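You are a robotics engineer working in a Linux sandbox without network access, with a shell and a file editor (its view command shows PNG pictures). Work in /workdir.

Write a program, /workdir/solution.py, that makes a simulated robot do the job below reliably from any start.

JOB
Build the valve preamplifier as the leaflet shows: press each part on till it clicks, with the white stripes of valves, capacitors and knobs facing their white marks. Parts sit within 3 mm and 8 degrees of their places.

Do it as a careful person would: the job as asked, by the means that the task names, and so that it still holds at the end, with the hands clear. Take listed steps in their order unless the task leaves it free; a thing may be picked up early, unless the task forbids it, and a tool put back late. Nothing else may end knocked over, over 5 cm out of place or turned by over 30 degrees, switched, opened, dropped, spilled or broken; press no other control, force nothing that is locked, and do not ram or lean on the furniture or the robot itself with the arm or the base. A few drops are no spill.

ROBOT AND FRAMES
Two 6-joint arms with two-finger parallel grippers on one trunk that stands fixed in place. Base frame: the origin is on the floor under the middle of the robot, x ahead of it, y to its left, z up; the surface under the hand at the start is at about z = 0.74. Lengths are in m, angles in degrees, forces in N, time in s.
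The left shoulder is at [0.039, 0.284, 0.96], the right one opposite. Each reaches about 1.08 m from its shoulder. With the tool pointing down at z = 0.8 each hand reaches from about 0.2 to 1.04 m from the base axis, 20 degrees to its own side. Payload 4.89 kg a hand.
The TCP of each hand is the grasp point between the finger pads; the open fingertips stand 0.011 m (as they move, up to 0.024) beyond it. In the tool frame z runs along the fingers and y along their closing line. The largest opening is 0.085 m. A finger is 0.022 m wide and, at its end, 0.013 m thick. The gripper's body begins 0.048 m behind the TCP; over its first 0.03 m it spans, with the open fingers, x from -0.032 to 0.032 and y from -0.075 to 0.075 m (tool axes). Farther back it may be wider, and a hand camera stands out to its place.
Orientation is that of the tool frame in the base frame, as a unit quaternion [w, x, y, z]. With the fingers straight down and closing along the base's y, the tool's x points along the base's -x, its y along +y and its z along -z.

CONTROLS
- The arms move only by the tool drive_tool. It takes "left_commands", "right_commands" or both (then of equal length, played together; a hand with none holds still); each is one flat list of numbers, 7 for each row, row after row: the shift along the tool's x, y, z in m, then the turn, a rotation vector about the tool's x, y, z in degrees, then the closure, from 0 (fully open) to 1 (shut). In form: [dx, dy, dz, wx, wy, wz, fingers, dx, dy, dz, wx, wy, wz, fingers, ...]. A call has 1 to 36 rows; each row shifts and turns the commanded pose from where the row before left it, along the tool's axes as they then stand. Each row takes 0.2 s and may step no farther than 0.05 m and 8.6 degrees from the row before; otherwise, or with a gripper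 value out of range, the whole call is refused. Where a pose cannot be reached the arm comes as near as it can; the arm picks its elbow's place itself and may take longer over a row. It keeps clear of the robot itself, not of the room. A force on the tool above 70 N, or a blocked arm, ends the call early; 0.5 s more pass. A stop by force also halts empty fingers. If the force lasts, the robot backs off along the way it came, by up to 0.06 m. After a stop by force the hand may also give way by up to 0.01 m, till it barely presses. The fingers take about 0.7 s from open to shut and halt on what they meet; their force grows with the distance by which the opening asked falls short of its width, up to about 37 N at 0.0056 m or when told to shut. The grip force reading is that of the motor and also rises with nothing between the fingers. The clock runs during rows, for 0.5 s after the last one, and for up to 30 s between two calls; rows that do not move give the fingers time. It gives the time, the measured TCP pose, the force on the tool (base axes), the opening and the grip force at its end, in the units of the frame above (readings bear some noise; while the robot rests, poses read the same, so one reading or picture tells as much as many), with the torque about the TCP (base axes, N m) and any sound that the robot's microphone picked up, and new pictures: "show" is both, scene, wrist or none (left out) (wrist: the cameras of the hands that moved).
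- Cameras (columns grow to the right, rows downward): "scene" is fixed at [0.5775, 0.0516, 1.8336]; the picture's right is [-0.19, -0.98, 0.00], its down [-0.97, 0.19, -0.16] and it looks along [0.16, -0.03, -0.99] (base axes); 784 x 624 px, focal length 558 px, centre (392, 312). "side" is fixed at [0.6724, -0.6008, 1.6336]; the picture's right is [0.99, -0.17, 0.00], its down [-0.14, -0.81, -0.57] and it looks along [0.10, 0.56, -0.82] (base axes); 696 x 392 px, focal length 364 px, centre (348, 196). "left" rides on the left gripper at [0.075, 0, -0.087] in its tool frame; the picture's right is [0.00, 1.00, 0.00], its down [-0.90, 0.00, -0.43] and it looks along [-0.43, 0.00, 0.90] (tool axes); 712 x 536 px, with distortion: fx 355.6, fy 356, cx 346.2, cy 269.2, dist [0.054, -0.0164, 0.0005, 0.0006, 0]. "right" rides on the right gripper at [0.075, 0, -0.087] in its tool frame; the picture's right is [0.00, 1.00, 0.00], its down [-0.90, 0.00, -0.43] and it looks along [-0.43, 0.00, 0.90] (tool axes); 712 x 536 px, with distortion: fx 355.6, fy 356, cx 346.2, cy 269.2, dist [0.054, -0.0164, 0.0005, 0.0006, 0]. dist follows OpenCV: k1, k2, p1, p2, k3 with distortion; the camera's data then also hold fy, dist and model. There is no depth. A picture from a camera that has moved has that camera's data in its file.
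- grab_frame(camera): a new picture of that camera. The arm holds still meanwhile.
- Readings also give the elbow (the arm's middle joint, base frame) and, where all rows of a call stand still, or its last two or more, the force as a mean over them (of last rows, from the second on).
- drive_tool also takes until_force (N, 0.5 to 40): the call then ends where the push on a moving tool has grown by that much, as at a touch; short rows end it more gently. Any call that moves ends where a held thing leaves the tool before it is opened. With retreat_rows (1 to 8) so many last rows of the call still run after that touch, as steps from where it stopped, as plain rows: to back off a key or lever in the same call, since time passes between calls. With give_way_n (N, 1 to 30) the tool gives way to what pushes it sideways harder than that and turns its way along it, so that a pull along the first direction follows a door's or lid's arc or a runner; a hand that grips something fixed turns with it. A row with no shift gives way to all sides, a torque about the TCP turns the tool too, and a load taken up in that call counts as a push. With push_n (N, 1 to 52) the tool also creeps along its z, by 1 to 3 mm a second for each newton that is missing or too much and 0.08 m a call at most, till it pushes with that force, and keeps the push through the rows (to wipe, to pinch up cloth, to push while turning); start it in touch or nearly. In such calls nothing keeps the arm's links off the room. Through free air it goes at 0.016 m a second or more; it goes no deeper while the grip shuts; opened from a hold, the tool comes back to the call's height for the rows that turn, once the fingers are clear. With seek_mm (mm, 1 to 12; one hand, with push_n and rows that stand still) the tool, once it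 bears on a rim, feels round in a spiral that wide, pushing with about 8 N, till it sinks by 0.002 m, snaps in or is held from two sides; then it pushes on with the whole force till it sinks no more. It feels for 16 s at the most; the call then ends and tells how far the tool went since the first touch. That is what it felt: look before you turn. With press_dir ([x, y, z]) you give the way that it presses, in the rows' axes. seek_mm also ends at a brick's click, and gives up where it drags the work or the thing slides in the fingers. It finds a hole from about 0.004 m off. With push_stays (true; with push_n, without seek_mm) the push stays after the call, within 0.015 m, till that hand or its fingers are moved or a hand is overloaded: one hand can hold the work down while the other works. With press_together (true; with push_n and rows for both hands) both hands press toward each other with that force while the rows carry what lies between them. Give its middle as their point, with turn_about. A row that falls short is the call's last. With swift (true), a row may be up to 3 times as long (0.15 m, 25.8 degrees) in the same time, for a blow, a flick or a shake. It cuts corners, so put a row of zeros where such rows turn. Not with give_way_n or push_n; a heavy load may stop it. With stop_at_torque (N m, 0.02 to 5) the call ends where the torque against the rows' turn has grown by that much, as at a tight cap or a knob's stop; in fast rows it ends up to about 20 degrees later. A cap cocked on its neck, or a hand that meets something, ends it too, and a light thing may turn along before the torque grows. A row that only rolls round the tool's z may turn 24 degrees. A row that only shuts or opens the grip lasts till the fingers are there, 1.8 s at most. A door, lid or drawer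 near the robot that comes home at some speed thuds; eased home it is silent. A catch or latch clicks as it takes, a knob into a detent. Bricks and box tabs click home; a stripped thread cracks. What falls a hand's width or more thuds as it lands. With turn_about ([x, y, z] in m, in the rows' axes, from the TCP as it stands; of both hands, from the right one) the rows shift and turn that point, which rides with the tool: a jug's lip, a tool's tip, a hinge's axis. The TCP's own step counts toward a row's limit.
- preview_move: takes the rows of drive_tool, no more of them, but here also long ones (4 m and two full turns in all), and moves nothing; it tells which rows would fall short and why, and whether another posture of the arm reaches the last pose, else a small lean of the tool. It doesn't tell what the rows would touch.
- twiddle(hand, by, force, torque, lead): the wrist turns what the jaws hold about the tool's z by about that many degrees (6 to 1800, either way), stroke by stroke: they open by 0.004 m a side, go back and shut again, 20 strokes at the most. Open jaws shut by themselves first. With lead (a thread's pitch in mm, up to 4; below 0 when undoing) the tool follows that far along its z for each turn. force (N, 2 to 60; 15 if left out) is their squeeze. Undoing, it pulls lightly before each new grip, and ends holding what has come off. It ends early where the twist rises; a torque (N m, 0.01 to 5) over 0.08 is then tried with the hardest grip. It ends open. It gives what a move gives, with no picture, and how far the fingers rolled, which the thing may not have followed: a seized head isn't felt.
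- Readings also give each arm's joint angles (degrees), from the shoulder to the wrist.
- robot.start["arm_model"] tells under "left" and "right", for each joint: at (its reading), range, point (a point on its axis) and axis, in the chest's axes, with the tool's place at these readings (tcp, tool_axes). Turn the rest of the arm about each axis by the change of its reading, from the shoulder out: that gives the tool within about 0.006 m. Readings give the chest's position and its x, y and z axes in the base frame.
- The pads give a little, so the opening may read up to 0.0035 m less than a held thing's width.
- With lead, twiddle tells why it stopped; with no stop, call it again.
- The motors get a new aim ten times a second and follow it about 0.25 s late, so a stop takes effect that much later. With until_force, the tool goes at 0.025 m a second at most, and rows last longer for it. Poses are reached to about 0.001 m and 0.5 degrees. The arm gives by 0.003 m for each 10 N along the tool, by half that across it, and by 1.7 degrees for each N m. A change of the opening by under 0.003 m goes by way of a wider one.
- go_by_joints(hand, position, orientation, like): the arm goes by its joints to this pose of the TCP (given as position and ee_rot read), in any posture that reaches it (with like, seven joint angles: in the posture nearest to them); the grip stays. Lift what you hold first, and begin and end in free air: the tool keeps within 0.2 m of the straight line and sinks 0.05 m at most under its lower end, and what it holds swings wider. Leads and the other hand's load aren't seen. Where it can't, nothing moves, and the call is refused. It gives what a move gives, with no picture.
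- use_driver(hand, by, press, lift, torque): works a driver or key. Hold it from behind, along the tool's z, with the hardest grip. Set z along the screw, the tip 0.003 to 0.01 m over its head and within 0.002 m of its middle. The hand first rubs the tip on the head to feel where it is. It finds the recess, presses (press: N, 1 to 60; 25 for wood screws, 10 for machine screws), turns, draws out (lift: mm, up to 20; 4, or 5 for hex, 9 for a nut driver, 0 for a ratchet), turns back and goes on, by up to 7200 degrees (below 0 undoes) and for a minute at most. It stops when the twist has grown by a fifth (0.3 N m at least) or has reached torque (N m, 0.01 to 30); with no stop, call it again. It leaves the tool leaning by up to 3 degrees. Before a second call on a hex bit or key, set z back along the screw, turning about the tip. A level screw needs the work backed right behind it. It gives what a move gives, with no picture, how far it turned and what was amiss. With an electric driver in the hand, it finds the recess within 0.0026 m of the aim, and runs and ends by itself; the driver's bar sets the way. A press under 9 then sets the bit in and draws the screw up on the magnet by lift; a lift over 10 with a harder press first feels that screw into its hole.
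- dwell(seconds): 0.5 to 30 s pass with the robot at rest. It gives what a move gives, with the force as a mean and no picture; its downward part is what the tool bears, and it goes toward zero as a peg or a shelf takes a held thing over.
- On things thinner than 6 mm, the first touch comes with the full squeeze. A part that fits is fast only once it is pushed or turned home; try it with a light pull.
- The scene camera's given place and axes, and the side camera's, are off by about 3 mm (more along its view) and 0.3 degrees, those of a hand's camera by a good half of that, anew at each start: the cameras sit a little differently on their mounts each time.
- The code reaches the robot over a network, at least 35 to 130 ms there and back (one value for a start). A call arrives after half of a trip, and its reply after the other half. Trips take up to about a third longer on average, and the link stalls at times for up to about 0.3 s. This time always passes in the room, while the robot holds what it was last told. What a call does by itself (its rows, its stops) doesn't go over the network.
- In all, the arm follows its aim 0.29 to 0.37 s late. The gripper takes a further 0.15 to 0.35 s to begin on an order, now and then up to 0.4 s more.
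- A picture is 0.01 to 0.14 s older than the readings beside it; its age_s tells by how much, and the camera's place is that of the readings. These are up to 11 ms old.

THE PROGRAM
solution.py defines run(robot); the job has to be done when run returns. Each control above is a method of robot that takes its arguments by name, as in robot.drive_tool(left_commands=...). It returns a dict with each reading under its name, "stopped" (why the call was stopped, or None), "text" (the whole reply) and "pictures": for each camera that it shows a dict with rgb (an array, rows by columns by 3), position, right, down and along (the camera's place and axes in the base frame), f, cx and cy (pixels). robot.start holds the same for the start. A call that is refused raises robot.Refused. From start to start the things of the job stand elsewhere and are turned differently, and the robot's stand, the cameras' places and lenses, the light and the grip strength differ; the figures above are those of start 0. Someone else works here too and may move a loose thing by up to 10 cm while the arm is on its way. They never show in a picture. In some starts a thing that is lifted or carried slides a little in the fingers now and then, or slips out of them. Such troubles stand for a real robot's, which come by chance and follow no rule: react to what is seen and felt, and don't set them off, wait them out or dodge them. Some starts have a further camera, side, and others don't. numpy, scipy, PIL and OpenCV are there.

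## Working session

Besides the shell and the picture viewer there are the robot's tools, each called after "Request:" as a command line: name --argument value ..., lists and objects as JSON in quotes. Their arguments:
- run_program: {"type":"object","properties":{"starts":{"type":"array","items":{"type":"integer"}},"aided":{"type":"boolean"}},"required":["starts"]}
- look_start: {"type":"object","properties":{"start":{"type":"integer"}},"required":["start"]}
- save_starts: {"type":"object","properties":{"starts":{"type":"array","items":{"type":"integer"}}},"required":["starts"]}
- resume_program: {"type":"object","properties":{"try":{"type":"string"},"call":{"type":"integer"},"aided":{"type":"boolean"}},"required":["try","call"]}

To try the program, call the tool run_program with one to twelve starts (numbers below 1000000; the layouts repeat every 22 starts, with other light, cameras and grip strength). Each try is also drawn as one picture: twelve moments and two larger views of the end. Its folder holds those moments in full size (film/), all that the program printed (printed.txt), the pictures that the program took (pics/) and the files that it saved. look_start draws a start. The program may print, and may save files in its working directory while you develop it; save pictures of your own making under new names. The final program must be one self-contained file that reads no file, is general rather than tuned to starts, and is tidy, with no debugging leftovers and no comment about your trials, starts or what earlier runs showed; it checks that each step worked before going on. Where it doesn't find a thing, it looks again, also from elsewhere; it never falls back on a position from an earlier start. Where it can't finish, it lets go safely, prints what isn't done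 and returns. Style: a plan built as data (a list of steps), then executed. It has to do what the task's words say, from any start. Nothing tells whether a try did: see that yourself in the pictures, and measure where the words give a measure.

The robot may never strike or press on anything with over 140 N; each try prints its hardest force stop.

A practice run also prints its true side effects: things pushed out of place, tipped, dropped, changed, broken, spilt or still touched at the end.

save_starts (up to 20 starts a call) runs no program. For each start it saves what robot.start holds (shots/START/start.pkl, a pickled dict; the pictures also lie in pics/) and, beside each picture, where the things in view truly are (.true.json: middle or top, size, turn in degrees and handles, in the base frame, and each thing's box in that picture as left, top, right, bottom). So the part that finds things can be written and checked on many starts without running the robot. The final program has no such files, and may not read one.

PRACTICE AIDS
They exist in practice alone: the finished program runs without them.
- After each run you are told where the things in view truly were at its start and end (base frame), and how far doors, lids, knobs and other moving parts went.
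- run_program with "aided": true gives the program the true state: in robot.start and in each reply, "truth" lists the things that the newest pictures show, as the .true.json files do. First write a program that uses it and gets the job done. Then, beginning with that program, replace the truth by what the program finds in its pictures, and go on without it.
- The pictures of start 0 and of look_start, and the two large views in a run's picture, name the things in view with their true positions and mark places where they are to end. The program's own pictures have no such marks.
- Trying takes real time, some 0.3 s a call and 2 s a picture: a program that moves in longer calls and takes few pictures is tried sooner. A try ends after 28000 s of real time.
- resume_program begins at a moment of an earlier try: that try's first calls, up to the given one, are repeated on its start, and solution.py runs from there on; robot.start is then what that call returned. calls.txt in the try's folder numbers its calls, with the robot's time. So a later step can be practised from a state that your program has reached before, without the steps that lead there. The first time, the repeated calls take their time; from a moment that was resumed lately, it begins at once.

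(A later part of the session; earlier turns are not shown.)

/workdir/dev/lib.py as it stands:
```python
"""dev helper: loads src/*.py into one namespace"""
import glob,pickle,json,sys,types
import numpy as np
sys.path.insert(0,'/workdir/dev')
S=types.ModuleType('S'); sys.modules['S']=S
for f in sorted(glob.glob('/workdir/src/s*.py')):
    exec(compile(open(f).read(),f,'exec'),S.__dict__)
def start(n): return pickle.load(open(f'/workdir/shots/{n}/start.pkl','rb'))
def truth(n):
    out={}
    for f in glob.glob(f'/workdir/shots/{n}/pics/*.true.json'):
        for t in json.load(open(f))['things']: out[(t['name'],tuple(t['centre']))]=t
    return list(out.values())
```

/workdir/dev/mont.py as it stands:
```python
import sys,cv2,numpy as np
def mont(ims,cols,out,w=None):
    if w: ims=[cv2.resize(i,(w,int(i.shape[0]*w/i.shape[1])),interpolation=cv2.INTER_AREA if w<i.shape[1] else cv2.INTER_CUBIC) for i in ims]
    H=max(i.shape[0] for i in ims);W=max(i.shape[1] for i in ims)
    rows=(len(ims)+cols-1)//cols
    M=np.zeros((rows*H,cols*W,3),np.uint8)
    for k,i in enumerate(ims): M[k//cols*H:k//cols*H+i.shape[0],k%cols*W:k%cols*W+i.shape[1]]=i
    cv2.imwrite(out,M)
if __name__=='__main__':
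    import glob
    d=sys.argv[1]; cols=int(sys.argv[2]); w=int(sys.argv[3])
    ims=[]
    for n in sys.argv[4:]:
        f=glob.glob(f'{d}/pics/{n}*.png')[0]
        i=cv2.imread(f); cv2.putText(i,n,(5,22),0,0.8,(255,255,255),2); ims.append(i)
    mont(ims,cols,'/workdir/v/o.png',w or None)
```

```bash
cd /workdir; cat src/s6*
```

```text
# ------------------------------------------------------------------ choosing grips and routes

HOVER = 0.10          # the hand comes down on a place from this high, and leaves it so
SLACK = 0.009         # the fingers open by this much more than a part is wide
REGRIP = 3.0          # the cost of setting a part down on the way
AWKWARD = 5.0         # the least cost of a grip that only serves to lay a part down elsewhere


@dataclass(frozen=True)
class Grip:
    tool: np.ndarray       # the tool's pose in the part's frame
    width: float           # between the pads when they hold the part
    opening: float         # between the pads as they come and go
    is_awkward: bool = False


@dataclass(frozen=True)
class Leg:
    """One carry: from where a part is to its seat, or to a resting place on the way there."""
    part: Thing
    hand: str
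    grip: Grip
    goal: np.ndarray
    is_last: bool
    cost: float


def side_grips(kind):
    """Grips across a part, with the pads flat on its sides, and their costs. Those from below mirror those from above."""
    azimuths = range(0, 360, 15 if kind.is_round else 90)
    for (height, depth, cost), azimuth, tilt in itertools.product(kind.grips, azimuths, range(-150, 151, 15)):
        width, rotation = 2 * kind.half[azimuth % 180 == 0], turn(Z, azimuth) @ DOWNWARD @ turn(Y, tilt)
        height = kind.height - height if abs(tilt) > 90 else height
        tool = pose_at(height * Z + (depth - fingertip(width)) * rotation[:, 2], rotation)
        yield Grip(tool, width, width + SLACK), cost + 0.5 * min(abs(tilt) / 45.0, 2.0) ** 2


def skewed_grips(kind, half):
    """Shallow grips across a part that lies with its x down: near an end, or askew, so that it turns as the fingers close."""
    heights, width = (0.005, kind.height / 2, kind.height - 0.005), 2 * half[1]
    depths = (0.006, 0.002) if kind.is_round else (0.016 - half[0], 0.010 - half[0])
    for height, depth, lean, flip, skew in itertools.product(
            heights, depths, np.arange(-50.0, 51.0, 10.0), (1, -1), np.arange(-36.0, 37.0, 12.0)):
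        along = turn(Y, lean) @ X
        rotation = turn(X, skew) @ np.stack([cross(flip * Y, along), flip * Y, along], axis=1)
        span = width / np.cos(np.radians(skew)) + 0.022 * abs(np.tan(np.radians(skew)))
        middle = height * Z + min(depth, 0.0) * X
        tool = pose_at(middle + (max(depth, 0.0) - fingertip(width)) * rotation[:, 2], rotation)
        if height == heights[1] or not skew:
            yield Grip(tool, width, span + SLACK), (depth == depths[1]) + 0.5 * (height != heights[1]) + (skew / 24.0) ** 2


def end_grips(kind, half):
    """Grips on both ends of a part that lies with its x down, above its pins or on their tips."""
    rim = 0.0063 if kind is CAPACITOR else half[0] - 0.010
    holds = [(kind.height, -rim, aside, 3.0 + 100.0 * abs(aside)) for aside in (-0.009, 0.0, 0.009)]
    holds += [(kind.height + kind.pins, depth, aside, cost + 200.0 * abs(aside)) for depth, cost in ((0.008, 1.0), (0.004, 2.0))
              for aside in (-0.003, 0.0, 0.003) if kind is CAPACITOR]
    for (span, depth, aside, cost), lean, flip, skew in itertools.product(
            holds, np.arange(-55.0, 56.0, 5.0), (1, -1), np.arange(-24.0, 25.0, 8.0)):
        rotation = turn(X, skew) @ np.stack([cross(flip * Z, radial(lean)), flip * Z, radial(lean)], axis=1)
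        tool = pose_at((kind.height - span / 2) * Z + rotation @ [aside, 0.0, depth - fingertip(span)], rotation)
        yield Grip(tool, span, span + SLACK + 0.00025 * abs(skew)), cost + (skew / 16.0) ** 2


def awkward_grips(kind):
    """The grips that only serve to move a lying part, for each side on which it may lie."""
    for spin, half in ((0.0, kind.half), (90.0, kind.half[::-1]))[:1 if kind.is_round else 2]:
        for grip, cost in itertools.chain(skewed_grips(kind, half), () if kind is VALVE else end_grips(kind, half)):
            if grip.opening < FULL_OPENING:
                yield replace(grip, tool=spun(np.eye(4), spin) @ grip.tool), AWKWARD + cost


@lru_cache(maxsize=None)
def grips_of(kind):
    """All grips that leave the part clear of the gripper's links, as arrays: tool poses, widths and openings, costs."""
    body, grips = Solid(np.eye(4), kind.half, 0.0, kind.height, kind.is_round), []
    for grip, cost in itertools.chain(side_grips(kind), awkward_grips(kind)):
        centres, radii = hand_balls(round(grip.width, 3), round(fingertip(grip.width), 4))
        behind = centres[:, 2] < fingertip(grip.width) - 0.040
        if np.min(body.distance(apply(grip.tool, centres[behind])) - radii[behind]) > 0.0005:
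            grips.append((grip.tool, (grip.width, grip.opening), cost))
    return tuple(np.array(column) for column in zip(*grips))


def access_costs(hand, tools, width, opening, solids, own):
    """What it costs to come down to each tool pose with open fingers; infinite where the hand cannot."""
    costs = np.full(len(tools), np.inf)
    lifts = np.array([0.0, HOVER, 0.02, 0.05])
    alive = np.nonzero(tools[:, 2, 2] < -0.15)[0]
    for lift in lifts[:2]:
        alive = alive[within_limits(inverse_kinematics(hand, shifted(tools[alive], lift * Z)))]
    costs[alive] = 0.0
    for lift in lifts:
        if not len(alive):
            break
        poses = shifted(tools[alive], lift * Z)
        joints = inverse_kinematics(hand, poses)
        centres, radii = robot_balls(hand, poses, joints, opening, fingertip(width))
        is_pad = radii == 0.0
        gaps = np.minimum(clearance(centres[:, is_pad], radii[is_pad], solids, 0.008),
                          clearance(centres[:, ~is_pad], radii[~is_pad], solids + own_body(hand), 0.011) - 0.003)
        cost = 3.0 * (1.0 - gaps / 0.008) ** 2 + 0.04 * np.maximum(30.0 - joints[:, 2], 0.0) + 0.002 * np.abs(joints[:, 5])
        cost[(gaps < 0.0015) | (clearance(centres, radii, own, 0.001) < 0.001)] = np.inf
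        costs[alive] = np.maximum(costs[alive], cost)
        alive = alive[np.isfinite(cost)]
    return costs


def is_accessible(hand, tool, grip, solids):
    return np.isfinite(access_costs(hand, tool[None], grip.width, grip.opening, solids, [])[0])


def grip_costs(kind, poses, solids, wanted):
    """The cost of each wanted grip, with each hand, on a part at each of these poses, which differ only in yaw."""
    grips, gaps, _ = grips_of(kind)
    costs = np.full((len(poses), len(SIDES), len(grips)), np.inf)
    own = Thing(kind, poses[0]).solids() if len(poses) == 1 or (kind.is_round and poses[0][2, 2] > 0.98) else ()
    for gap in np.unique(gaps[wanted], axis=0):
        chosen = wanted & np.all(gaps == gap, axis=1)
        tools = (np.array(poses)[:, None] @ grips[chosen]).reshape(-1, 4, 4)
        keys = np.round(tools[:, :3].reshape(-1, 12), 4) @ np.sqrt(np.arange(2.0, 14.0)) ** np.pi
        _, firsts, copies = np.unique(keys, return_index=True, return_inverse=True)
        for index, hand in enumerate(SIDES):
            costs[:, index, chosen] = access_costs(hand, tools[firsts], *gap, solids, own)[copies].reshape(len(poses), -1)
    return costs.reshape(len(poses), -1)


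def level_spin(part):
    """The spin that brings a lying part's x down, or a box's x or y, as its grips are laid out."""
    if abs(part.pose[2, 2]) > 0.98:
        return 0.0
    return bearing(-part.pose[2, :3]) if part.kind.is_round else 180.0 * (part.pose[2, :2].sum() > 0.0)


def pick_costs(part, solids):
    """The cost of each grip, with each hand, on a part where it is. Awkward grips count only if no other is cheap."""
    (grips, _, own_costs), pose = grips_of(part.kind), spun(part.pose, level_spin(part))
    tools = pose @ grips
    doubts = sum(3.0 * (length(tools[:, :3, 3] - snag[:3, 3]) < 0.006) * (np.abs(tools[:, :3, 1] @ snag[:3, 1]) > 0.94)
                 for snag in part.snags)
    for limit in (AWKWARD, np.inf):
        costs = grip_costs(part.kind, [pose], solids, own_costs < limit)[0] + np.tile(own_costs + doubts, len(SIDES))
        if costs.min() < AWKWARD or not part.is_lying:
            break
    return costs


def free_spots(bench, solids, count=8):
    """Roomy places on the bare table, well apart and away from its edge."""
    is_bare = cv2.erode(bench.ground.is_bare.astype(np.uint8), np.ones((7, 7))) > 0
    grid = bench.ground.cells[is_bare][::2]
    grid = grid[(grid[:, 0] < 0.95) & (np.abs(grid[:, 1]) < 0.57)]
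    room = np.min([solid.distance(grid + 0.01 * Z) for solid in solids], axis=0)
    merit = np.minimum(room, 0.085) - 0.25 * (grid[:, 0] - 0.62) - 0.04 * np.abs(grid[:, 1])
    merit[(bench.table.distance(grid) > -0.07) | (room < 0.045)] = -np.inf
    spots = []
    while len(spots) < count and np.isfinite(merit.max()):
        spots.append(grid[merit.argmax()])
        merit[length(grid - spots[-1]) < 0.11] = -np.inf
    return spots


def resting_places(bench, part, solids):
    """Groups of poses in which a part can be set down; those of a group differ only in yaw."""
    kind, yaws = part.kind, turn(Z, np.arange(0.0, 360.0, 15.0))
    spots = free_spots(bench, solids)
    if kind is CAPACITOR:
        feet = [hole for hole, (_, _, radius) in zip(holes_of(bench.board), BOARD_HOLES)
                if radius < kind.half[0] - 0.001 and all(solid.distance(hole + 0.026 * Z) > 0.02 for solid in solids)]
    else:
        feet = [spot + kind.pins * Z for spot in spots]
    groups = [pose_at(foot, yaws) for foot in feet]
    if not part.is_upright:
        side = int(not kind.is_round and abs(part.pose[2, 1]) > 0.7)
        lying = yaws @ turn(Y, 90.0) @ turn(Z, -90.0 * side)
        groups += [pose_at(spot + kind.half[side] * Z - lying[:, :, 2] * kind.height / 2, lying) for spot in spots]
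    return groups


def plan_leg(bench, part, step, bound=np.inf, is_early=False):
    """The first carry of the cheapest route to the step's seat; None if there is none under the bound.

    A part that is moved early only goes to a place where the finished build would leave it in reach.
    """
    kind, spin, solids = part.kind, level_spin(part), bench.solids(part)
    grips, gaps, own_costs = grips_of(kind)
    start = pick_costs(part, solids)
    if start.min() >= bound:
        return None
    is_exact = own_costs < AWKWARD
    is_wanted = is_exact | np.isin(np.arange(len(grips)), np.argsort(start)[:4] % len(grips))
    own_costs = np.tile(own_costs, len(SIDES))
    seats = spun(bench.seat(step), [spin] if kind.is_marked else np.arange(0.0, 360.0, 15.0 if kind.is_round else 180.0))
    seat_costs = grip_costs(kind, seats, solids, is_exact)
    finish = seat_costs.min(axis=0)
    direct = finish if (part.knows_face or not kind.is_marked) and not is_early else np.full(len(start), np.inf)
    via, places, rests = np.full(len(start), np.inf), np.zeros((0, 4, 4)), np.zeros((0, len(start)))
    ideal = start.min() + REGRIP + np.min(own_costs + finish)
    if is_early:
        solids = solids + part.solids() + solids_of(Thing(later.kind, bench.seat(later)) for later in PLAN)
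    for group in resting_places(bench, part, solids) if ideal < min(bound, np.min(start + direct)) else ():
        places = np.concatenate([places, group])
        rests = np.vstack([rests, grip_costs(kind, group, solids, is_exact if group[0, 2, 2] > 0.9 else is_wanted)])
        extra = REGRIP + 2.0 * (places[:, 2, 2] < 0.9)
        if kind.is_marked and not part.knows_face:
            extra = extra + 0.7 * (1.0 + places[:, 0, 0])
        for _ in range(3):
            totals = rests + (extra + np.min(rests + own_costs + np.minimum(finish, via), axis=1))[:, None]
            via = totals.min(axis=0)
        if np.min(start + via) < ideal + 1.5 + 0.01 * len(places):
            break
    costs = start + np.minimum(direct, via)
    best = np.argmin(costs)
    if costs[best] >= bound:
        return None
    hand, index = divmod(best, len(grips))
    is_last = direct[best] <= via[best]
    goal = seats[seat_costs[:, best].argmin()] if is_last else places[totals[:, best].argmin()]
    grip = Grip(spun(np.eye(4), spin) @ grips[index], *gaps[index], not is_exact[index])
    return Leg(part, list(SIDES)[hand], grip, spun(goal, -spin), is_last, costs[best])


def best_leg(bench, parts, step):
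    best = None
    for part in sorted(parts, key=lambda part: (not part.is_upright, part.setbacks)):
        leg = plan_leg(bench, part, step, best.cost + 2.0 * (best.part.setbacks - part.setbacks) if best else np.inf)
        best = leg or best
    return best


def early_leg(bench, part):
    return plan_leg(bench, part, bench.open_steps(part.kind)[0], is_early=True)


def soon_shut_in(bench):
    """The loose parts near the chassis that are awkward to grip, or will be much harder to grip when their turn comes."""
    solids = bench.solids(*bench.loose)
    for part in bench.loose:
        if bench.chassis.solids()[0].distance(part.centre) < 0.16:
            last = max(index for index, step in enumerate(PLAN) if step.kind is part.kind)
            built = solids_of(Thing(step.kind, bench.seat(step)) for step in PLAN[:last] if step not in bench.done)
            later = pick_costs(part, solids + built).min()
            if later > 3.5 and later > min(pick_costs(part, solids).min() + 1.5, AWKWARD):
                yield part


def in_the_way_of(bench, part):
    """The loose parts round one that cannot be gripped because of them, the most hindering first."""
    others = [other for other in bench.loose if other is not part and length(other.centre - part.centre) < 0.28]
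    if not np.isfinite(pick_costs(part, bench.solids(part, *others)).min()):
        return []
    return sorted(others, key=lambda other: (pick_costs(part, bench.solids(part, other)).min(),
                                             length(other.centre - part.centre)))


def choose_leg(bench, parts, step):
    """The next carry for a step: one of these parts, or first a part that is in the way or would be shut in."""
    leg = best_leg(bench, parts, step)
    if leg is None:
        others = (other for part in parts for other in in_the_way_of(bench, part))
    else:
        others = (other for other in soon_shut_in(bench) if other is not leg.part) if leg.is_last else ()
    leg = next(filter(None, (early_leg(bench, other) for other in others)), leg)
    if leg is None:
        for part in parts:
            part.forget()
        raise Setback(f'no grip brings a {step.kind.name} to its seat')
    return leg


# ------------------------------------------------------------------ choosing where to look from

LOOK_TURNS = np.array([turn(Z, yaw) @ DOWNWARD @ turn(Y, tilt) @ turn(X, lean) for yaw in range(0, 360, 20)
                       for tilt in range(-75, 31, 15) for lean in (-25, 0, 25)])
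LOW_AIR = Solid(pose_at([1.0, 0.0, TABLE]), (0.45, 1.0), 0.0, 0.07)      # where an unknown thing might stand


def look_poses(hand, target, distances, solids):
    """Tool poses from which the hand's camera looks at a point: poses, joint angles and the camera's places."""
    tools = np.concatenate([pose_at(target - LOOK_TURNS @ (CAMERA_SEAT + distance * CAMERA_AXIS), LOOK_TURNS)
                            for distance in distances])
    joints = inverse_kinematics(hand, tools)
    usable = within_limits(joints) & (joints[:, 2] > 20.0) & (tools[:, 2, :3] @ CAMERA_AXIS < -0.45)
    if usable.any():
        balls = robot_balls(hand, tools[usable], joints[usable], FULL_OPENING)
        usable[usable] = clearance(*balls, [*solids, *own_body(hand), LOW_AIR]) > 0.02
    tools = tools[usable]
    return tools, joints[usable], tools[:, :3, 3] + tools[:, :3, :3] @ CAMERA_SEAT


def open_questions(part):
    """Points of a part, with their normals, whose sight would tell what is still unknown about it."""
    kind, points, normals = part.kind, [], []
    if not part.knows_top and kind not in (VALVE, SHIELD):
        points += [kind.height * Z, 0.0 * Z] * 6
        normals += [Z, -Z] * 6
    if not part.knows_face and kind.is_marked:
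        if kind in KNOBS or (kind is CAPACITOR and part.is_upright):
            sides, height = [Z], kind.height
        else:
            sides, height = unseen_sides(part), 0.011 if kind is VALVE else 0.03
        points += [height * Z + side * [*kind.half, 0.0] for side in sides]
        normals += list(sides)
    points, normals = np.reshape(points, (-1, 3)), np.reshape(normals, (-1, 3))
    return apply(part.pose, points + 0.001 * normals), normals @ part.pose[:3, :3].T


def unseen_sides(part):
    """Directions round a part, in its frame, from which it has not yet been searched for its stripe."""
    sides = RING[::2]
    if not part.blank_sides:
        return sides
    return sides[(sides @ part.pose[:3, :3].T @ np.transpose(part.blank_sides)).max(axis=1) < np.cos(np.radians(4.0))]


def plan_look(bench, part, postures):
    """The hand and tool pose that best show a part and what is unknown about it; None if none would help."""
    solids = bench.solids(part)
    near = [solid for solid in solids if solid.distance(part.centre) < 0.12]
    points, normals = open_questions(part)
    skin = part.solids()[0].skin(0.03)
    best = None
    for hand, (posture, is_active) in postures.items():
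        tools, joints, eyes = look_poses(hand, part.centre, (0.17, 0.21, 0.25), solids + part.solids())
        ways = unit(eyes[:, None] - points)
        telling = ramp(np.sum(ways * normals, axis=-1), 0.3, 0.6)
        effort = (np.abs(joints - posture).max(axis=1) / 150.0 + 0.6 * (not is_active)
                  + 10.0 * length(eyes - part.centre) + 1.5 * (1.0 - unit(eyes - part.centre)[:, 2]))
        for eye in part.looks:
            effort += 5.0 * ramp(-angle_between(eyes - part.centre, eye - part.centre), -35.0, -10.0)
        gains = 10.0 * telling.sum(axis=1) / max(telling.shape[1], 1)
        for index in np.argsort(effort - gains)[:120]:
            if best and gains[index] - effort[index] < best[0]:
                break
            hidden = np.zeros(len(points) + len(skin), bool)
            for solid in near:
                hidden |= solid.hides(eyes[index], np.vstack([points, skin + 0.002 * Z]))
            gain = 10.0 * (telling[index] @ ~hidden[:len(points)]) / max(len(points), 1)
            merit = gain - effort[index] - 6.0 * hidden[len(points):].mean()
            if (gain > 0.5 or part.seen_from > CLOSE or not part.knows_stance) and (best is None or merit > best[0]):
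                best = merit, hand, tools[index], eyes[index]
    return best and best[1:]


# ------------------------------------------------------------------ paths through free air

def smoothstep(value):
    value = np.clip(value, 0.0, 1.0)
    return value * value * (3.0 - 2.0 * value)


def plan_path(hand, start, goal, width, solids, load=None):
    """Tool poses from one pose to another, by the joints, raised or drawn in where things are in the way."""
    first, last = inverse_kinematics(hand, start), inverse_kinematics(hand, goal)
    share, best, solids = np.linspace(0.0, 1.0, 61)[:, None], None, solids + own_body(hand)
    for rise, draw in ((0, 0), (3, 0), (6, 0), (10, 0), (5, 15), (15, 0), (10, 30), (20, 20)):
        delay = 0.12 if rise else 0.0
        detour = np.array([0.0, -rise - 0.55 * draw, draw, -rise + 0.45 * draw, 0.0, 0.0])
        joints = (first + (last - first) * smoothstep((share - delay) / (1.0 - 2.0 * delay))
                  + detour * smoothstep(np.minimum(share, 1.0 - share) / 0.3))
        tools = forward_kinematics(hand, joints)[0]
        centres, radii = robot_balls(hand, tools, joints, width)
        if load is not None:
            centres = np.concatenate([centres, load @ np.swapaxes(tools[:, :3, :3], 1, 2) + tools[:, None, :3, 3]], axis=1)
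            radii = np.concatenate([radii, np.zeros(len(load))])
        gaps = clearance(centres, radii, [*solids, LOW_AIR])
        shortfall = min(0.02, gaps[0] - 0.002, gaps[-1] - 0.002) - gaps.min()
        if best is None or shortfall < best[0]:
            best = shortfall, joints, clearance(centres, radii, solids)[1:].min() - min(gaps[0], 0.002)
        if shortfall <= 0.0:
            break
    if best[2] < 0.0:
        raise Setback('there is no free way for the arm')
    return best[1]
```

```bash
cd /workdir; cat src/s7*; cat src/s5*; cat dev/debug.py; cat dev/rp.py; cat dev/lg.sh
```

```text
# ------------------------------------------------------------------ driving an arm

STRIDE, SWIVEL, MOST_ROWS = 0.046, 8.0, 36       # the most that a row shifts and turns, and rows to a call
TOUCH = 4.0                                      # the force at which a guarded move ends


def paced(effort):
    """Shares of a way, one for each row, that begin and end gently; 'effort' is its length in full rows."""
    count = int(np.ceil(effort)) + 2
    speeds = np.minimum(np.minimum(np.arange(count) + 1, count - np.arange(count)), 3)
    return np.cumsum(speeds) / speeds.sum()


def between(start, goal, shares):
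    """Poses on the straight way from one pose to another."""
    twist = Rotation.from_matrix(start[:3, :3].T @ goal[:3, :3]).as_rotvec()
    return pose_at(start[:3, 3] + shares[:, None] * (goal[:3, 3] - start[:3, 3]),
                   start[:3, :3] @ Rotation.from_rotvec(shares[:, None] * twist).as_matrix())


def effort_of(start, goal):
    return np.max(np.array(difference(start, goal)) / (STRIDE, SWIVEL))


class Arm:
    """One arm with its gripper and its camera."""

    def __init__(self, robot, hand):
        self.robot, self.hand = robot, hand
        self.mount = self.wood = None          # what is known of its camera
        self.leg = self.load = None            # the carry that it is on, and the part's pose in the tool's frame
        self.has_clicked = False
        self.read(robot.start)
        self.opening = self.width

    def read(self, reply):
        w, x, y, z = reply[f'{self.hand}_ee_rot']
        self.pose = pose_at(reply[f'{self.hand}_position'], Rotation.from_quat([x, y, z, w]).as_matrix())
        self.joints = np.delete(reply[f'{self.hand}_joint angles'], 2)
        self.width, self.force = reply[f'{self.hand}_width'], np.array(reply[f'{self.hand}_contact_force'])
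        self.stop = reply.get('stopped') or ''
        self.has_clicked |= any(sound in str(reply.get('heard')) for sound in ('snap', 'click'))

    @property
    def is_parked(self):
        return difference(self.pose, parking(self.hand))[0] < 0.02

    def follow(self, poses, **options):
        """Drives the tool through the poses, a row to each; tells whether it went all the way."""
        steps = inverse(np.array([self.pose, *poses[:-1]])) @ poses
        closure = np.clip(1.0 - self.opening / FULL_OPENING, 0.0, 1.0)
        rows = np.c_[steps[:, :3, 3], Rotation.from_matrix(steps[:, :3, :3]).as_rotvec(degrees=True), np.full(len(steps), closure)]
        for first in range(0, len(rows), MOST_ROWS):
            reply = self.robot.drive_tool(**{f'{self.hand}_commands': rows[first:first + MOST_ROWS].ravel().tolist()}, **options)
            self.read(reply)
            if self.stop:
                return False
        return True

    def glide(self, goal, **options):
        """Moves the tool straight to a pose; tells whether it went all the way."""
        return self.follow(between(self.pose, goal, paced(effort_of(self.pose, goal))), **options)

    def feel_down(self, goal):
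        """Moves slowly to a pose, or till the tool touches something; tells how far above the pose it ends."""
        count = int(np.ceil(max(2.0 * effort_of(self.pose, goal), 1.0)))
        self.follow(between(self.pose, goal, np.arange(1, count + 1) / count), until_force=TOUCH)
        return self.pose[2, 3] - goal[2, 3]

    def come_down(self, goal):
        """Feels its way down to a pose from right above it."""
        above = shifted(goal, (self.pose[2, 3] - goal[2, 3]) * Z)
        if np.any(np.array(difference(self.pose, above)) > (0.0025, 3.0)):
            self.glide(above)
        return self.feel_down(goal)

    def rise(self):
        self.glide(shifted(self.pose, HOVER * Z))

    def settle(self, goal):
        """Takes out what is left of a move's error."""
        for _ in range(3):
            if np.all(np.array(difference(self.pose, goal)) < (0.0009, 0.6)):
                break
            self.follow([goal])

    def travel(self, goal, solids):
        """Moves through free air, round the solids."""
        load = self.leg and np.vstack([solid.skin(0.02) for solid in Thing(self.leg.part.kind, self.load).solids()])
        path = plan_path(self.hand, self.pose, goal, max(self.width, self.opening), solids, load)
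        tools = forward_kinematics(self.hand, path)[0]
        efforts = np.cumsum([0.0] + [effort_of(*pair) + 1e-6 for pair in zip(tools, tools[1:])])
        joints = np.stack([np.interp(paced(efforts[-1]) * efforts[-1], efforts, column) for column in path.T], axis=1)
        has_arrived = self.follow([*forward_kinematics(self.hand, joints)[0], goal])
        if not has_arrived or np.any(np.array(difference(self.pose, goal)) > (0.008, 3.0)):
            raise Setback(f'the {self.hand} arm was stopped on its way')

    def set_opening(self, opening):
        self.opening = opening
        self.follow([self.pose])

    def is_closed_on(self, grip):
        return -0.0045 < self.width - grip.width < 0.003

    def push_home(self, force):
        """Presses straight down, feeling round for the hole; tells whether the part has found it."""
        self.follow([self.pose], push_n=force, seek_mm=5.0, press_dir=(-self.pose[2, :3]).tolist())
        return self.has_clicked or 'it sank' in self.stop

    def is_held_back(self):
        """Tries the gripped part with a light pull."""
        self.follow([self.pose] * 3)
        before = self.force[2]
        self.follow([shifted(self.pose, 0.003 * Z)] * 4)
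        return before - self.force[2] > 4.5

    def look(self):
        picture = self.robot.grab_frame(camera=self.hand)['pictures'][self.hand]
        wood, share = wood_colour(picture['rgb'])
        if share > 0.1 or self.wood is None:
            self.wood = wood
        view = View(picture, np.zeros(6) if self.mount is None else self.mount, self.wood)
        view.screens = gripper_solids(self.pose, self.width)
        return view
# ------------------------------------------------------------------ what is known of the table

class Bench:
    """The things on the table, as last seen."""

    def __init__(self):
        self.chassis = self.board = self.leaflet = self.table = self.ground = None
        self.loose, self.done, self.phantoms, self.clutter = [], [], [], []
        self.upset = set()         # the kinds of which a part may have fallen
        self.held = None

    def seat(self, step):
        return self.chassis.pose @ pose_at(step.seat, turn(Z, step.faces))

    def slabs(self):
        return [slab for slab in (self.chassis, self.board) if slab]

    def solids(self, *without):
        mounted = [Thing(step.kind, self.seat(step)) for step in self.done]
        things = [*self.slabs(), self.leaflet, *mounted, *self.loose]
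        return solids_of(thing for thing in things if thing and thing not in without) + self.clutter

    def loose_of(self, kind):
        return [part for part in self.loose if part.kind is kind]

    def open_steps(self, kind):
        return [step for step in PLAN if step.kind is kind and step not in self.done]

    def missing(self, kind):
        known = [*self.loose, *self.done, *([self.held] if self.held else [])]
        return sum(step.kind is kind for step in PLAN) - sum(item.kind is kind for item in known)

    def find_furnishings(self, view):
        """Finds the table, the chassis, the board and the leaflet."""
        self.table = self.table or find_table(view)
        self.ground = self.ground or Ground(self.table)
        self.chassis = find_furnishing(view, CHASSIS, self.table, self.chassis)
        self.board = find_furnishing(view, BOARD, self.table, self.board)
        self.leaflet = find_furnishing(view, LEAFLET, self.table, self.leaflet)

    def observe(self, view, is_thorough=False):
        """Brings the loose parts up to date from a view, and looks there for those that are missing.

        A thorough look also considers parts that have fallen over, or on to the chassis.
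        """
        self.revisit_board(view)
        shown = [self.revisit(view, part) for part in sorted(self.loose, key=lambda part: length(part.centre - view.eye))]
        missing = {kind for kind in KINDS if self.missing(kind) > 0}
        if missing:
            covers = self.solids(*self.slabs(), *self.loose) + solids_of(filter(None, shown)) + view.screens
            free = view.blot(table_mask(view, self.table), covers)
            self.discover(view, free, 0.0, view.blot(np.ones_like(free), self.chassis.solids()))
            if is_thorough or missing & self.upset:
                self.look_round_valves(view)
                self.discover(view, view.blot(free, solids_of(self.loose_of(SHIELD))), 1.0)
        self.ground.enter(view, [solid for solid in self.solids() if solid not in self.clutter])
        self.clutter = self.ground.clutter()

    def revisit_board(self, view):
        """Refines the board's pose from a close view, or marks the board as lost."""
        board, solids = self.board, self.solids(self.board)
        distance = length(board.centre - view.eye) if board else np.inf
        share = Outline(view, BOARD, board.pose, solids).share if distance < 0.40 else 0.0
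        if share > 0.35:
            pose = search(view, BOARD, board.pose, 0.010, solids)[1]
            score, pose = snap_to_edges(view, BOARD, pose, LEVEL_FREEDOM, solids, (6.0, 4.0, 3.0, 2.0, 1.5))
            if score < FOUND:
                board.seen_from = np.inf
            elif share > 0.5 and distance < 1.25 * board.seen_from:
                board.pose, board.seen_from = pose, distance

    def revisit(self, view, part):
        """Checks a part against a view; gives it as that view shows it, or None if it is gone."""
        kind, distance, solids = part.kind, length(part.centre - view.eye), self.solids(part, self.board)
        share = Outline(view, kind, part.pose, solids).share
        is_overview = view.eye[2] > TABLE + 0.7
        if share < 0.55 or (distance > 0.38 and not is_overview):
            return part
        spread = part.spread + view.spread(part.centre) + 0.001 ** 2 * np.eye(2)
        is_vague = max(distance, part.seen_from) > 0.5 and not (kind.is_round and part.is_upright)
        tries = [search(view, kind, twisted(part.pose, np.r_[np.zeros(5), np.radians(yaw)], part.centre), 0.012, solids, spread)
                 for yaw in ((-12.0, -6.0, 0.0, 6.0, 12.0) if is_vague else (0.0,))]
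        score, pose = settle(view, kind, max(tries, key=lambda item: item[0])[1], solids)
        if distance < CLOSE and share > 0.8 and (score < SURE or not part.knows_stance):
            score, pose = self.reconsider(view, part, pose, solids)
        if distance < CLOSE and (score < FOUND or not Thing(kind, pose).is_upright):
            free_score, free_pose = settle(view, kind, pose, solids, FULL_FREEDOM, 0.005)
            if free_score > max(score + 0.08, SURE) and is_leaning(Thing(kind, free_pose), self.solids(part)):
                score, pose = free_score, free_pose
        if score < LOST and share > 0.8:
            self.loose.remove(part)
            if part.seen_from > 0.5 and not is_overview:
                self.phantoms.append(part)
            return None
        shown = Thing(kind, pose, distance, view.spread(part.centre) / share ** 4)
        if score > FOUND and not is_overview:
            if strangeness(shown.centre - part.centre, spread) > 4.0 and share > 0.8:
                part.forget()
            blend(part, shown)
            if distance < CLOSE:
                read_marks(view, part, pose, solids)
        return shown

    def reconsider(self, view, part, pose, solids):
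        """Lets a close view decide how a part stands or lies; gives the match and the pose that it favours."""
        kind = part.kind
        score, best, lead = likeliest_stance(view, Thing(kind, pose), self.slabs(), solids, kind in self.upset)
        if is_same_stance(kind, best, pose):
            best = best if best[:3, 2] @ pose[:3, 2] > 0.0 else flipped(kind, best)
            best = spun(best, bearing(pose[:3, 0] @ best[:3, :3]) if kind.is_round else 180.0 * (pose[:3, 0] @ best[:3, 0] < 0.0))
        elif score < NEW or (part.knows_stance and lead < 0.1):
            return settle(view, kind, pose, solids)
        else:
            part.forget()
            part.pose = best
        part.certainty += lead * (score > FOUND)
        return score, best

    def discover(self, view, free, odds, region=1.0):
        """Adds the missing parts that show where the picture is free, and marks those places as taken."""
        for colour in dict.fromkeys(kind.colour for kind in KINDS):
            kinds = [kind for kind in KINDS if kind.colour == colour]
            if all(self.missing(kind) <= 0 for kind in kinds):
                continue
            solids = self.solids(self.board)
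            where = free * region * (table_mask(view, self.table, (0.0,), -0.006) if colour == 'dark' else 1.0)
            found = [fit for kind in kinds for fit in find_parts(view, kind, where, self.slabs(), solids, odds)]
            for score, kind, pose in sorted(found, key=lambda fit: -fit[0]):
                part = Thing(kind, pose)
                part.seen_from, part.spread = length(part.centre - view.eye), view.spread(part.centre)
                if score > NEW and sample(free * region, view.project(part.centre)) > 0.5 and self.has_room_for(part):
                    self.loose.append(part)
                    view.blot(free, part.solids())
                    if part.seen_from < CLOSE:
                        read_marks(view, part, pose, solids)

    def look_round_valves(self, view):
        """Adds a missing shield that has dropped over one of the mounted valves."""
        for step in self.open_steps(SHIELD):
            seat, solids = self.seat(step), self.solids()
            if self.missing(SHIELD) > 0 and all(length((part.centre - seat[:3, 3])[:2]) > 0.03 for part in self.loose):
                guesses = [(shifted(seat, rise * Z), 0.0) for rise in (0.0, SHIELD.entry)]
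                for score, _, pose in best_fits(view, SHIELD, guesses, 0.004, solids, 1):
                    if score > NEW and Outline(view, SHIELD, pose, solids).share > 0.55:
                        self.loose.append(Thing(SHIELD, pose))

    def has_room_for(self, part):
        """Whether a newly seen part can be real. A close look outvotes a far one."""
        axis = apply(part.pose, np.linspace(0.25, 0.75, 3)[:, None] * part.kind.height * Z)
        if self.table.distance(part.centre) > 0.02:
            return False
        if any(solid.distance(axis).min() < 0.4 * min(part.kind.half[0], 0.015) for solid in self.solids()):
            return False
        if part.seen_from > 0.5 and any(old.kind is part.kind and length(old.centre - part.centre) < 0.01 for old in self.phantoms):
            return False
        if self.missing(part.kind) <= 0:
            rivals = [other for other in self.loose if other.kind is part.kind and other.seen_from > 0.5]
            if part.seen_from > CLOSE or not rivals:
                return False
            self.loose = [other for other in self.loose if other not in rivals]
        return True


def is_leaning(part, solids):
    """Whether a part's pose is that of one that leans on one of the solids."""
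    skin = np.vstack([solid.skin(0.008) for solid in part.solids()])
    return (not part.is_upright and skin[:, 2].min() > TABLE - 0.002
            and min(solid.distance(skin).min() for solid in solids) < 0.003)


def blend(part, shown):
    """Moves a part toward where a view shows it, as far as that view is the surer."""
    gain = part.spread @ np.linalg.inv(part.spread + shown.spread)
    centre = part.centre + np.r_[gain @ (shown.centre - part.centre)[:2], 0.0]
    if shown.seen_from < 1.25 * part.seen_from:
        part.pose, centre[2] = shown.pose, shown.centre[2]
    part.pose = shifted(part.pose, centre - part.centre)
    part.spread = part.spread - gain @ part.spread + 0.0005 ** 2 * np.eye(2)
    part.seen_from = min(part.seen_from, shown.seen_from)


def read_marks(view, part, pose, solids):
    """Turns a part's frame so that it agrees with the end and the stripe that the view shows at this pose."""
    kind, verdict = part.kind, end_verdict(view, part.kind, pose, solids)
    if verdict is False:
        part.pose, pose = flipped(kind, part.pose), flipped(kind, pose)
    part.knows_top |= verdict is not None
    angle, blank = stripe_angle(view, kind, pose, solids) if kind.is_marked else (0.0, [])
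    part.blank_sides += blank
    if angle is not None:
        part.pose, part.knows_face = spun(part.pose, angle), True
        part.knows_top |= kind in KNOBS
# ---- development logger (never part of the final program)
import pickle as _pk, time as _tm, traceback as _tb
_MOST=10; _LOG=[]; _T0=_tm.time(); _ST={'n':0,'clock':0,'truth':[],'b':None,'pic':None,'tsim':0.}
_NM={'valve':'valve','shield':'valve shield','green transformer':'transformer','yellow transformer':'transformer','capacitor':'capacitor','black knob':'large knob','red knob':'small knob'}
def _r(a,k=1000,d=1): return (np.asarray(a)*k).round(d).tolist()
import builtins as _bi
_F=open('log.txt','w')
def print(*a):
    _bi.print(*a,file=_F,flush=True)
    if a and str(a[0]).startswith(('Not done','The pre','aborted','real','Traceback')): _bi.print(*a)
def _p(*a): print('%3d %5.0f'%(_ST['n'],_ST['clock']),*a)
def _snap(b):
    f=lambda t: t and dict(kind=t.kind.name,pose=t.pose.copy(),seen_from=t.seen_from,knows_top=t.knows_top,knows_face=t.knows_face,blank_sides=list(t.blank_sides),looks=list(t.looks),setbacks=t.setbacks,spread=t.spread,certainty=t.certainty)
    return dict(chassis=f(b.chassis),board=f(b.board),leaflet=f(b.leaflet),held=f(b.held),loose=[f(t) for t in b.loose],done=[s.name for s in b.done],table=b.table and b.table.pose,upset=[k.name for k in b.upset],clutter=[(c.pose,c.half) for c in b.clutter])
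def _err(kind,pose):
    c=apply(pose,[0,0,(kind.height-kind.pins)/2]); T=[t for t in _ST['truth'] if t['name']==_NM[kind.name]]
    if not T: return ''
    t=min(T,key=lambda t:length(c-t['centre']))
    if length(c-t['centre'])>.04: return 'notruth'
    return 'err%s yaw%.0f tilt%.0f/%.0f'%(_r(c-t['centre'],1000,0),wrapped(bearing(pose[:3,0])-t['yaw']-(90 if 'knob' in kind.name else -90)),angle_between(pose[:3,2],Z),t['tilt'])
class _Robot:
    def __init__(s,r): s.r=r; s.start=r.start; s.Refused=r.Refused
    def drive_tool(s,**k):
        t=_tm.time(); x=s.r.drive_tool(**k); _ST['tsim']+=_tm.time()-t; _ST['n']+=1; _ST['clock']=x['clock']; h='left' if 'left_commands' in k else 'right'
        if (x['stopped'] and 'changed by as much' not in x['stopped']) or x.get('heard') or 'push_n' in k:
            _p('   ',h[0],'push' if 'push_n' in k else '',(x['stopped'] or '').split(':',1)[-1].split(';')[0][:90].replace(' it sank and bears again, or is held from two sides','ok'),x.get('heard') or '','F',x[h+'_contact_force'],'w',x[h+'_width'],*[l.split(':')[1] for l in x['text'].split('\n') if 'since the first touch' in l])
        return x
    def grab_frame(s,camera):
        t=_tm.time(); x=s.r.grab_frame(camera=camera); _ST['tsim']+=_tm.time()-t; _ST['n']+=1; _ST['truth']=x.get('truth') or []
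        B=_ST['b']; a=B.arms.get(camera)
        _LOG.append(dict(n=_ST['n'],camera=camera,meta={k:v for k,v in x['pictures'][camera].items() if k!='rgb'},truth=_ST['truth'],bench=_snap(B.bench),by=[f.name for f in _tb.extract_stack()[-4:-1]],
            arm=a and dict(pose=a.pose,width=a.width,mount=a.mount,wood=a.wood,load=a.load if a.leg else None),scene_mount=B.scene_mount.copy()))
        return x
def _wrap(owner,name,before=None,after=None):
    f=owner[name] if isinstance(owner,dict) else getattr(owner,name)
    def g(*a,**k):
        c=before and before(*a,**k); out=f(*a,**k)
        if after: after(out,c,*a,**k)
        return out
    owner.__setitem__(name,g) if isinstance(owner,dict) else setattr(owner,name,g)
def _d(t): return '%s%s%s'%(t.kind.name,_r(t.centre,1,3),'' if t.is_upright else 'L')
def _obs(out,old,b,view,**k):
    ch=['-'+_d(t) for t in old if t not in b.loose]+['+'+_d(t) for t in b.loose if t not in old]
    if ch: _p('  seen',*(ch if len(ch)<8 else [len(ch),'missing',[k.name for k in KINDS if b.missing(k)>0]]))
_wrap(Bench,'observe',lambda b,*a,**k:list(b.loose),_obs)
_wrap(Builder,'calibrate',None,lambda o,c,B,h:_p('calib',h,_r(B.arms[h].mount),_r(B.bench.chassis.pose[:2,3],1,4),round(float(bearing(B.bench.chassis.pose[:3,0])),2)))
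def _first(b,p,st):
    if not _ST.get('f'): _ST['f']=1; _p('prepared; unknown:',[(_d(t),t.knows_top,t.knows_face) for t in b.loose if not t.is_known])
_wrap(globals(),'choose_leg',_first)
_wrap(Arm,'is_held_back',None,lambda o,c,a:_p('   pull',o,a.force))
def _pull(B,a,st):
    if _PULL and a.has_clicked and st.kind.name not in _ST.setdefault('pulled',set()) and int(B.robot.start['left_position'][0]*1e4)%3==0: _ST['pulled'].add(st.kind.name); a.is_held_back(); a.follow([shifted(a.pose,-.003*Z)])
_PULL=True
_wrap(Builder,'finish',_pull)
_wrap(globals(),'choose_leg',None,lambda l,c,b,p,s:_p(s.name+':',_d(l.part),l.hand,'tilt %.0f'%angle_between(l.grip.tool[:3,2],-Z),'h %.0f'%(1000*l.grip.tool[2,3]),'w %.0f'%(1000*l.grip.width),'seat' if l.is_last else 'to %s%s'%(_r(l.goal[:3,3],1,3),'' if l.goal[2,2]>.9 else 'L'),'cost %.1f'%l.cost))
def _loc(o,c,B,view,hand):
    p=B.bench.chassis.pose; a=B.arms[hand]
    if length(p[:2,3]-c[:2,3])>.0018: _p('   chassis',_r(p[:2,3]-c[:2,3]),'%.2f'%wrapped(bearing(p[:3,0])-bearing(c[:3,0])),'n',landmarks_in_sight(view,p,B.bench.solids(B.bench.chassis)).sum())
_wrap(Builder,'locate_chassis',lambda B,*a:B.bench.chassis.pose,_loc)
_wrap(Builder,'lower',lambda B,a,*r:_err(a.leg.part.kind,a.pose@a.load),lambda o,c,B,a,*r:_p('   lowered %.1f'%(1000*o),c))
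def _rel(B,a):
    if a.leg.part not in B.bench.loose: _p('   seated',_r((a.pose@a.load)[:3,3]-B.bench.seat(B.bench.done[-1])[:3,3]))
_wrap(Builder,'release',_rel)
_wrap(globals(),'turn_in_hand',None,lambda o,c,*a:abs(o)>4 and _p('   turned in hand %.1f'%o))
def _bd(o,c,b,v):
    if b.board and c<np.inf and b.board.seen_from==np.inf: _p('   board lost')
_wrap(Bench,'revisit_board',lambda b,v:b.board and b.board.seen_from,_bd)
class _Abort(Exception): pass
def _lg(B,a):
    if a.hand=='left':
        _ST['sb']=_ST.get('sb',0)+1; _p('   state',[(h[0],_r(x.pose[:3,3],1,3),_r(x.joints,1,0),x.width) for h,x in B.arms.items() if not x.is_parked])
        if _ST['sb']>_MOST: raise _Abort()
_wrap(Builder,'let_go',_lg)
def _sweep(B,h,t,d,*a):
    if d==.30:
        _ST['sw']=_ST.get('sw',0)+1
        if _ST['sw']>12: raise _Abort()
_wrap(Builder,'look_down_on',_sweep)
def run(robot):
    B=_ST['b']=Builder(_Robot(robot))
    try: B.build(PLAN[_FIRST:_LAST])
    except _Abort: print('aborted by the logger')
    except Exception: print(_tb.format_exc()[-1500:])
    print('real %.0f in robot calls %.0f pictures %d'%(_tm.time()-_T0,_ST['tsim'],len(_LOG)))
    _pk.dump(_LOG,open('log.pkl','wb'))
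"""replay helpers: entries of a run's log with their pictures"""
from lib import *
import cv2,time,os
from mont import mont
KIND={k.name:k for k in (*S.KINDS,S.CHASSIS,S.BOARD,S.LEAFLET)}
NM={'valve':'valve','shield':'valve shield','green transformer':'transformer','yellow transformer':'transformer','capacitor':'capacitor','black knob':'large knob','red knob':'small knob'}
def rundir(r): return glob.glob('/workdir/runs/%03d_start%d'%r if isinstance(r,tuple) else '/workdir/runs/%03d_*'%r)[0]
def load(r):
    d=rundir(r); L=pickle.load(open(d+'/log.pkl','rb'))
    fs=[f for f in sorted(glob.glob(d+'/pics/*.png')) if not os.path.basename(f).startswith('000_')]
    js={}
    for f in fs: js.setdefault((f.split('_')[-1][:-4],tuple(json.load(open(f[:-4]+'.json'))['position'])),[]).append(f)
    for e in L:
        q=js.get((e['camera'],tuple(e['meta']['position']))); e['file']=q.pop(0) if q else None; e['run']=r
    return {e['n']:e for e in L}
def thing(d):
    if not d: return None
    t=S.Thing(KIND[d['kind']],d['pose'].copy())
    for k in ('seen_from','knows_top','knows_face','setbacks'): setattr(t,k,d[k])
    t.certainty=d.get('certainty',0.); t.spread=d.get('spread',t.spread); t.blank_sides=list(d['blank_sides']); t.looks=list(d['looks']); return t
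def bench(e):
    d=e['bench']; b=S.Bench(); b.table=S.Solid(d['table'] if np.shape(d['table'])==(4,4) else S.pose_at([.925,0,.74]),S.TABLE_HALF,-.1,.1)
    b.ground=S.Ground(b.table); b.upset={KIND[k] for k in d.get('upset',())}
    b.clutter=[S.Solid(p,h[:2],-h[2],h[2]) for p,h in d.get('clutter',())]
    for k in ('chassis','board','leaflet','held'): setattr(b,k,thing(d[k]))
    b.loose=[thing(t) for t in d['loose']]; b.done=[s for n in d['done'] for s in S.PLAN if s.name==n]; return b
def view(e,L=None):
    p=dict(e['meta'],rgb=cv2.imread(e['file'])[...,::-1]); a=e['arm']
    if not a: return S.View(p,e['scene_mount'])
    m=a['mount']
    if m is None: m=next((x['arm']['mount'] for x in (L or {}).values() if x['camera']==e['camera'] and x['arm']['mount'] is not None),np.zeros(6))
    w,sh=S.wood_colour(p['rgb']); v=S.View(p,m,w if sh>.1 or a['wood'] is None else a['wood']); v.screens=S.gripper_solids(a['pose'],a['width']); return v
def tthing(t,k):
    R=S.turn(S.Z,t['yaw']+(90 if 'knob' in k.name else -90))
    if t['tilt']>20: R=R@S.turn(S.Y,t['tilt'])@S.turn(S.Z,90)
    return S.Thing(k,S.pose_at(np.array(t['centre'])-R[:,2]*(k.height-k.pins)/2,R),.2,knows_top=True,knows_face=True)
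def crop(v,c,half=.06,size=240,outlines=(),text=None):
    """enlarged crop round a world point, with outlines [(kind,pose,colour)]"""
    px=v.project(np.array(c)); h=half*v.scale(np.array(c)); k=size/(2*h)
    M=np.array([[k,0,size/2-k*px[0]],[0,k,size/2-k*px[1]]]); im=cv2.warpAffine(v.rgb[...,::-1].astype(np.uint8),M,(size,size),flags=cv2.INTER_CUBIC)
    for kind,pose,col in outlines:
        for p in S.Outline(v,kind,pose).pixels@M[:,:2].T+M[:,2]: cv2.circle(im,(int(round(p[0])),int(round(p[1]))),1 if size>300 else 0,col,-1)
    if text: cv2.putText(im,text,(3,13),0,.42,(0,0,0),3); cv2.putText(im,text,(3,13),0,.42,(255,255,255),1)
    return im
def sheet(ims,cols,out='/workdir/v/o.png'):
    ims=ims+[np.zeros_like(ims[0])]*(-len(ims)%cols); cv2.imwrite(out,np.vstack([np.hstack(ims[i:i+cols]) for i in range(0,len(ims),cols)]))

def nearest_truth(e,k,c,r=.04):
    ts=[t for t in e['truth'] if t['name']==NM[k.name] and S.length(np.array(t['centre'])-c)<r]
    return min(ts,key=lambda t:S.length(np.array(t['centre'])-c)) if ts else None
def held_crop(e,L,size=300):
    k=KIND[e['bench']['held']['kind']]; P=e['arm']['pose']@e['arm']['load']
    return crop(view(e,L),S.apply(P,[0,0,k.height/2]),.04,size,[(k,P,(0,255,0))],str(e['n']))
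def part_crops(L,ns,k,xy,size=250,half=.05):
    out=[]
    for n in ns:
        e=L[n]; b=bench(e); v=view(e,L); ps=[p for p in b.loose if p.kind is k and S.length(p.centre[:2]-xy)<.04]
        c=ps[0].centre if ps else np.array([*xy,.755])
        if not v.sees(c[None])[0] or S.length(c-v.eye)>.33: continue
        t=nearest_truth(e,k,c); ol=[]
        if ps:
            ol=[(k,ps[0].pose.copy(),(0,255,0))]; sh=b.revisit(v,ps[0]); p=ps[0]
            print(n,e['by'][1],'d %.2f'%S.length(c-v.eye),'top',p.knows_top,'face',p.knows_face,'axis',p.pose[:3,2].round(2),'err',t and (1000*(S.apply(p.pose,[0,0,(k.height-k.pins)/2])-t['centre'])).round().tolist(),t and (t['yaw'],t['tilt']))
            if sh: ol.append((k,p.pose,(255,0,255)))
        out.append(crop(v,c,half,size,ol,str(n)))
    return out
def case(r,n,k,c=None,size=200,upset=False):
    """crop of a part before (green) and after (magenta) a revisit"""
    L=load(r); e=L[n]; b=bench(e); v=view(e,L); out=[]
    for p in b.loose_of(k):
        if S.length(p.centre-v.eye)>.3 or S.Outline(v,k,p.pose,b.solids(p,b.board)).share<.55 or (c is not None and S.length(p.centre[:2]-c)>.04): continue
        if upset: b.upset.add(k)
        t=nearest_truth(e,k,p.centre); old=p.pose.copy(); p.certainty=0.; c0=p.centre; sol=b.solids(p,b.board); sh=b.revisit(v,p)
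        sc=S.settle(v,k,sh.pose,sol)[0] if sh else 0
        st=S.settle(v,k,S.search(v,k,tthing(t,k).pose,.003,sol)[1],sol)[0] if t else 0
        print(r,n,k.name,'before',t and (1000*(c0-t['centre'])).round().tolist(),'after',t and sh and (1000*(sh.centre-t['centre'])).round().tolist(),'score %.2f true %.2f'%(sc,st),'blend',t and (1000*(p.centre-t['centre'])).round().tolist())
        out.append(crop(v,c0,.055,size,[(k,old,(0,255,0))]+([(k,sh.pose,(255,0,255))] if sh else []),'%d/%d'%(r[1],n)))
    return out
#!/bin/bash
# anomalies of a try's log, with the leg that they belong to
f=/workdir/runs/$(printf %03d $1)_start$2/log.txt
echo "== $2"
awk '/ cost /{leg=$0; shown=0; next} /seated|push ok snap|calib|seen 1[34] missing|as was asked snap|^real|unknown: \[\]/{next} /lowered/{low=$0; next} /  state /{next} /   chassis/{next} {if(!shown&&leg)print leg; shown=1; if(low&&/push|Setback/)print low; low=""; print}' $f | sed 's/the fingers //; s/  */ /g' | cut -c1-${W:-150} | uniq | head -${3:-60}
```

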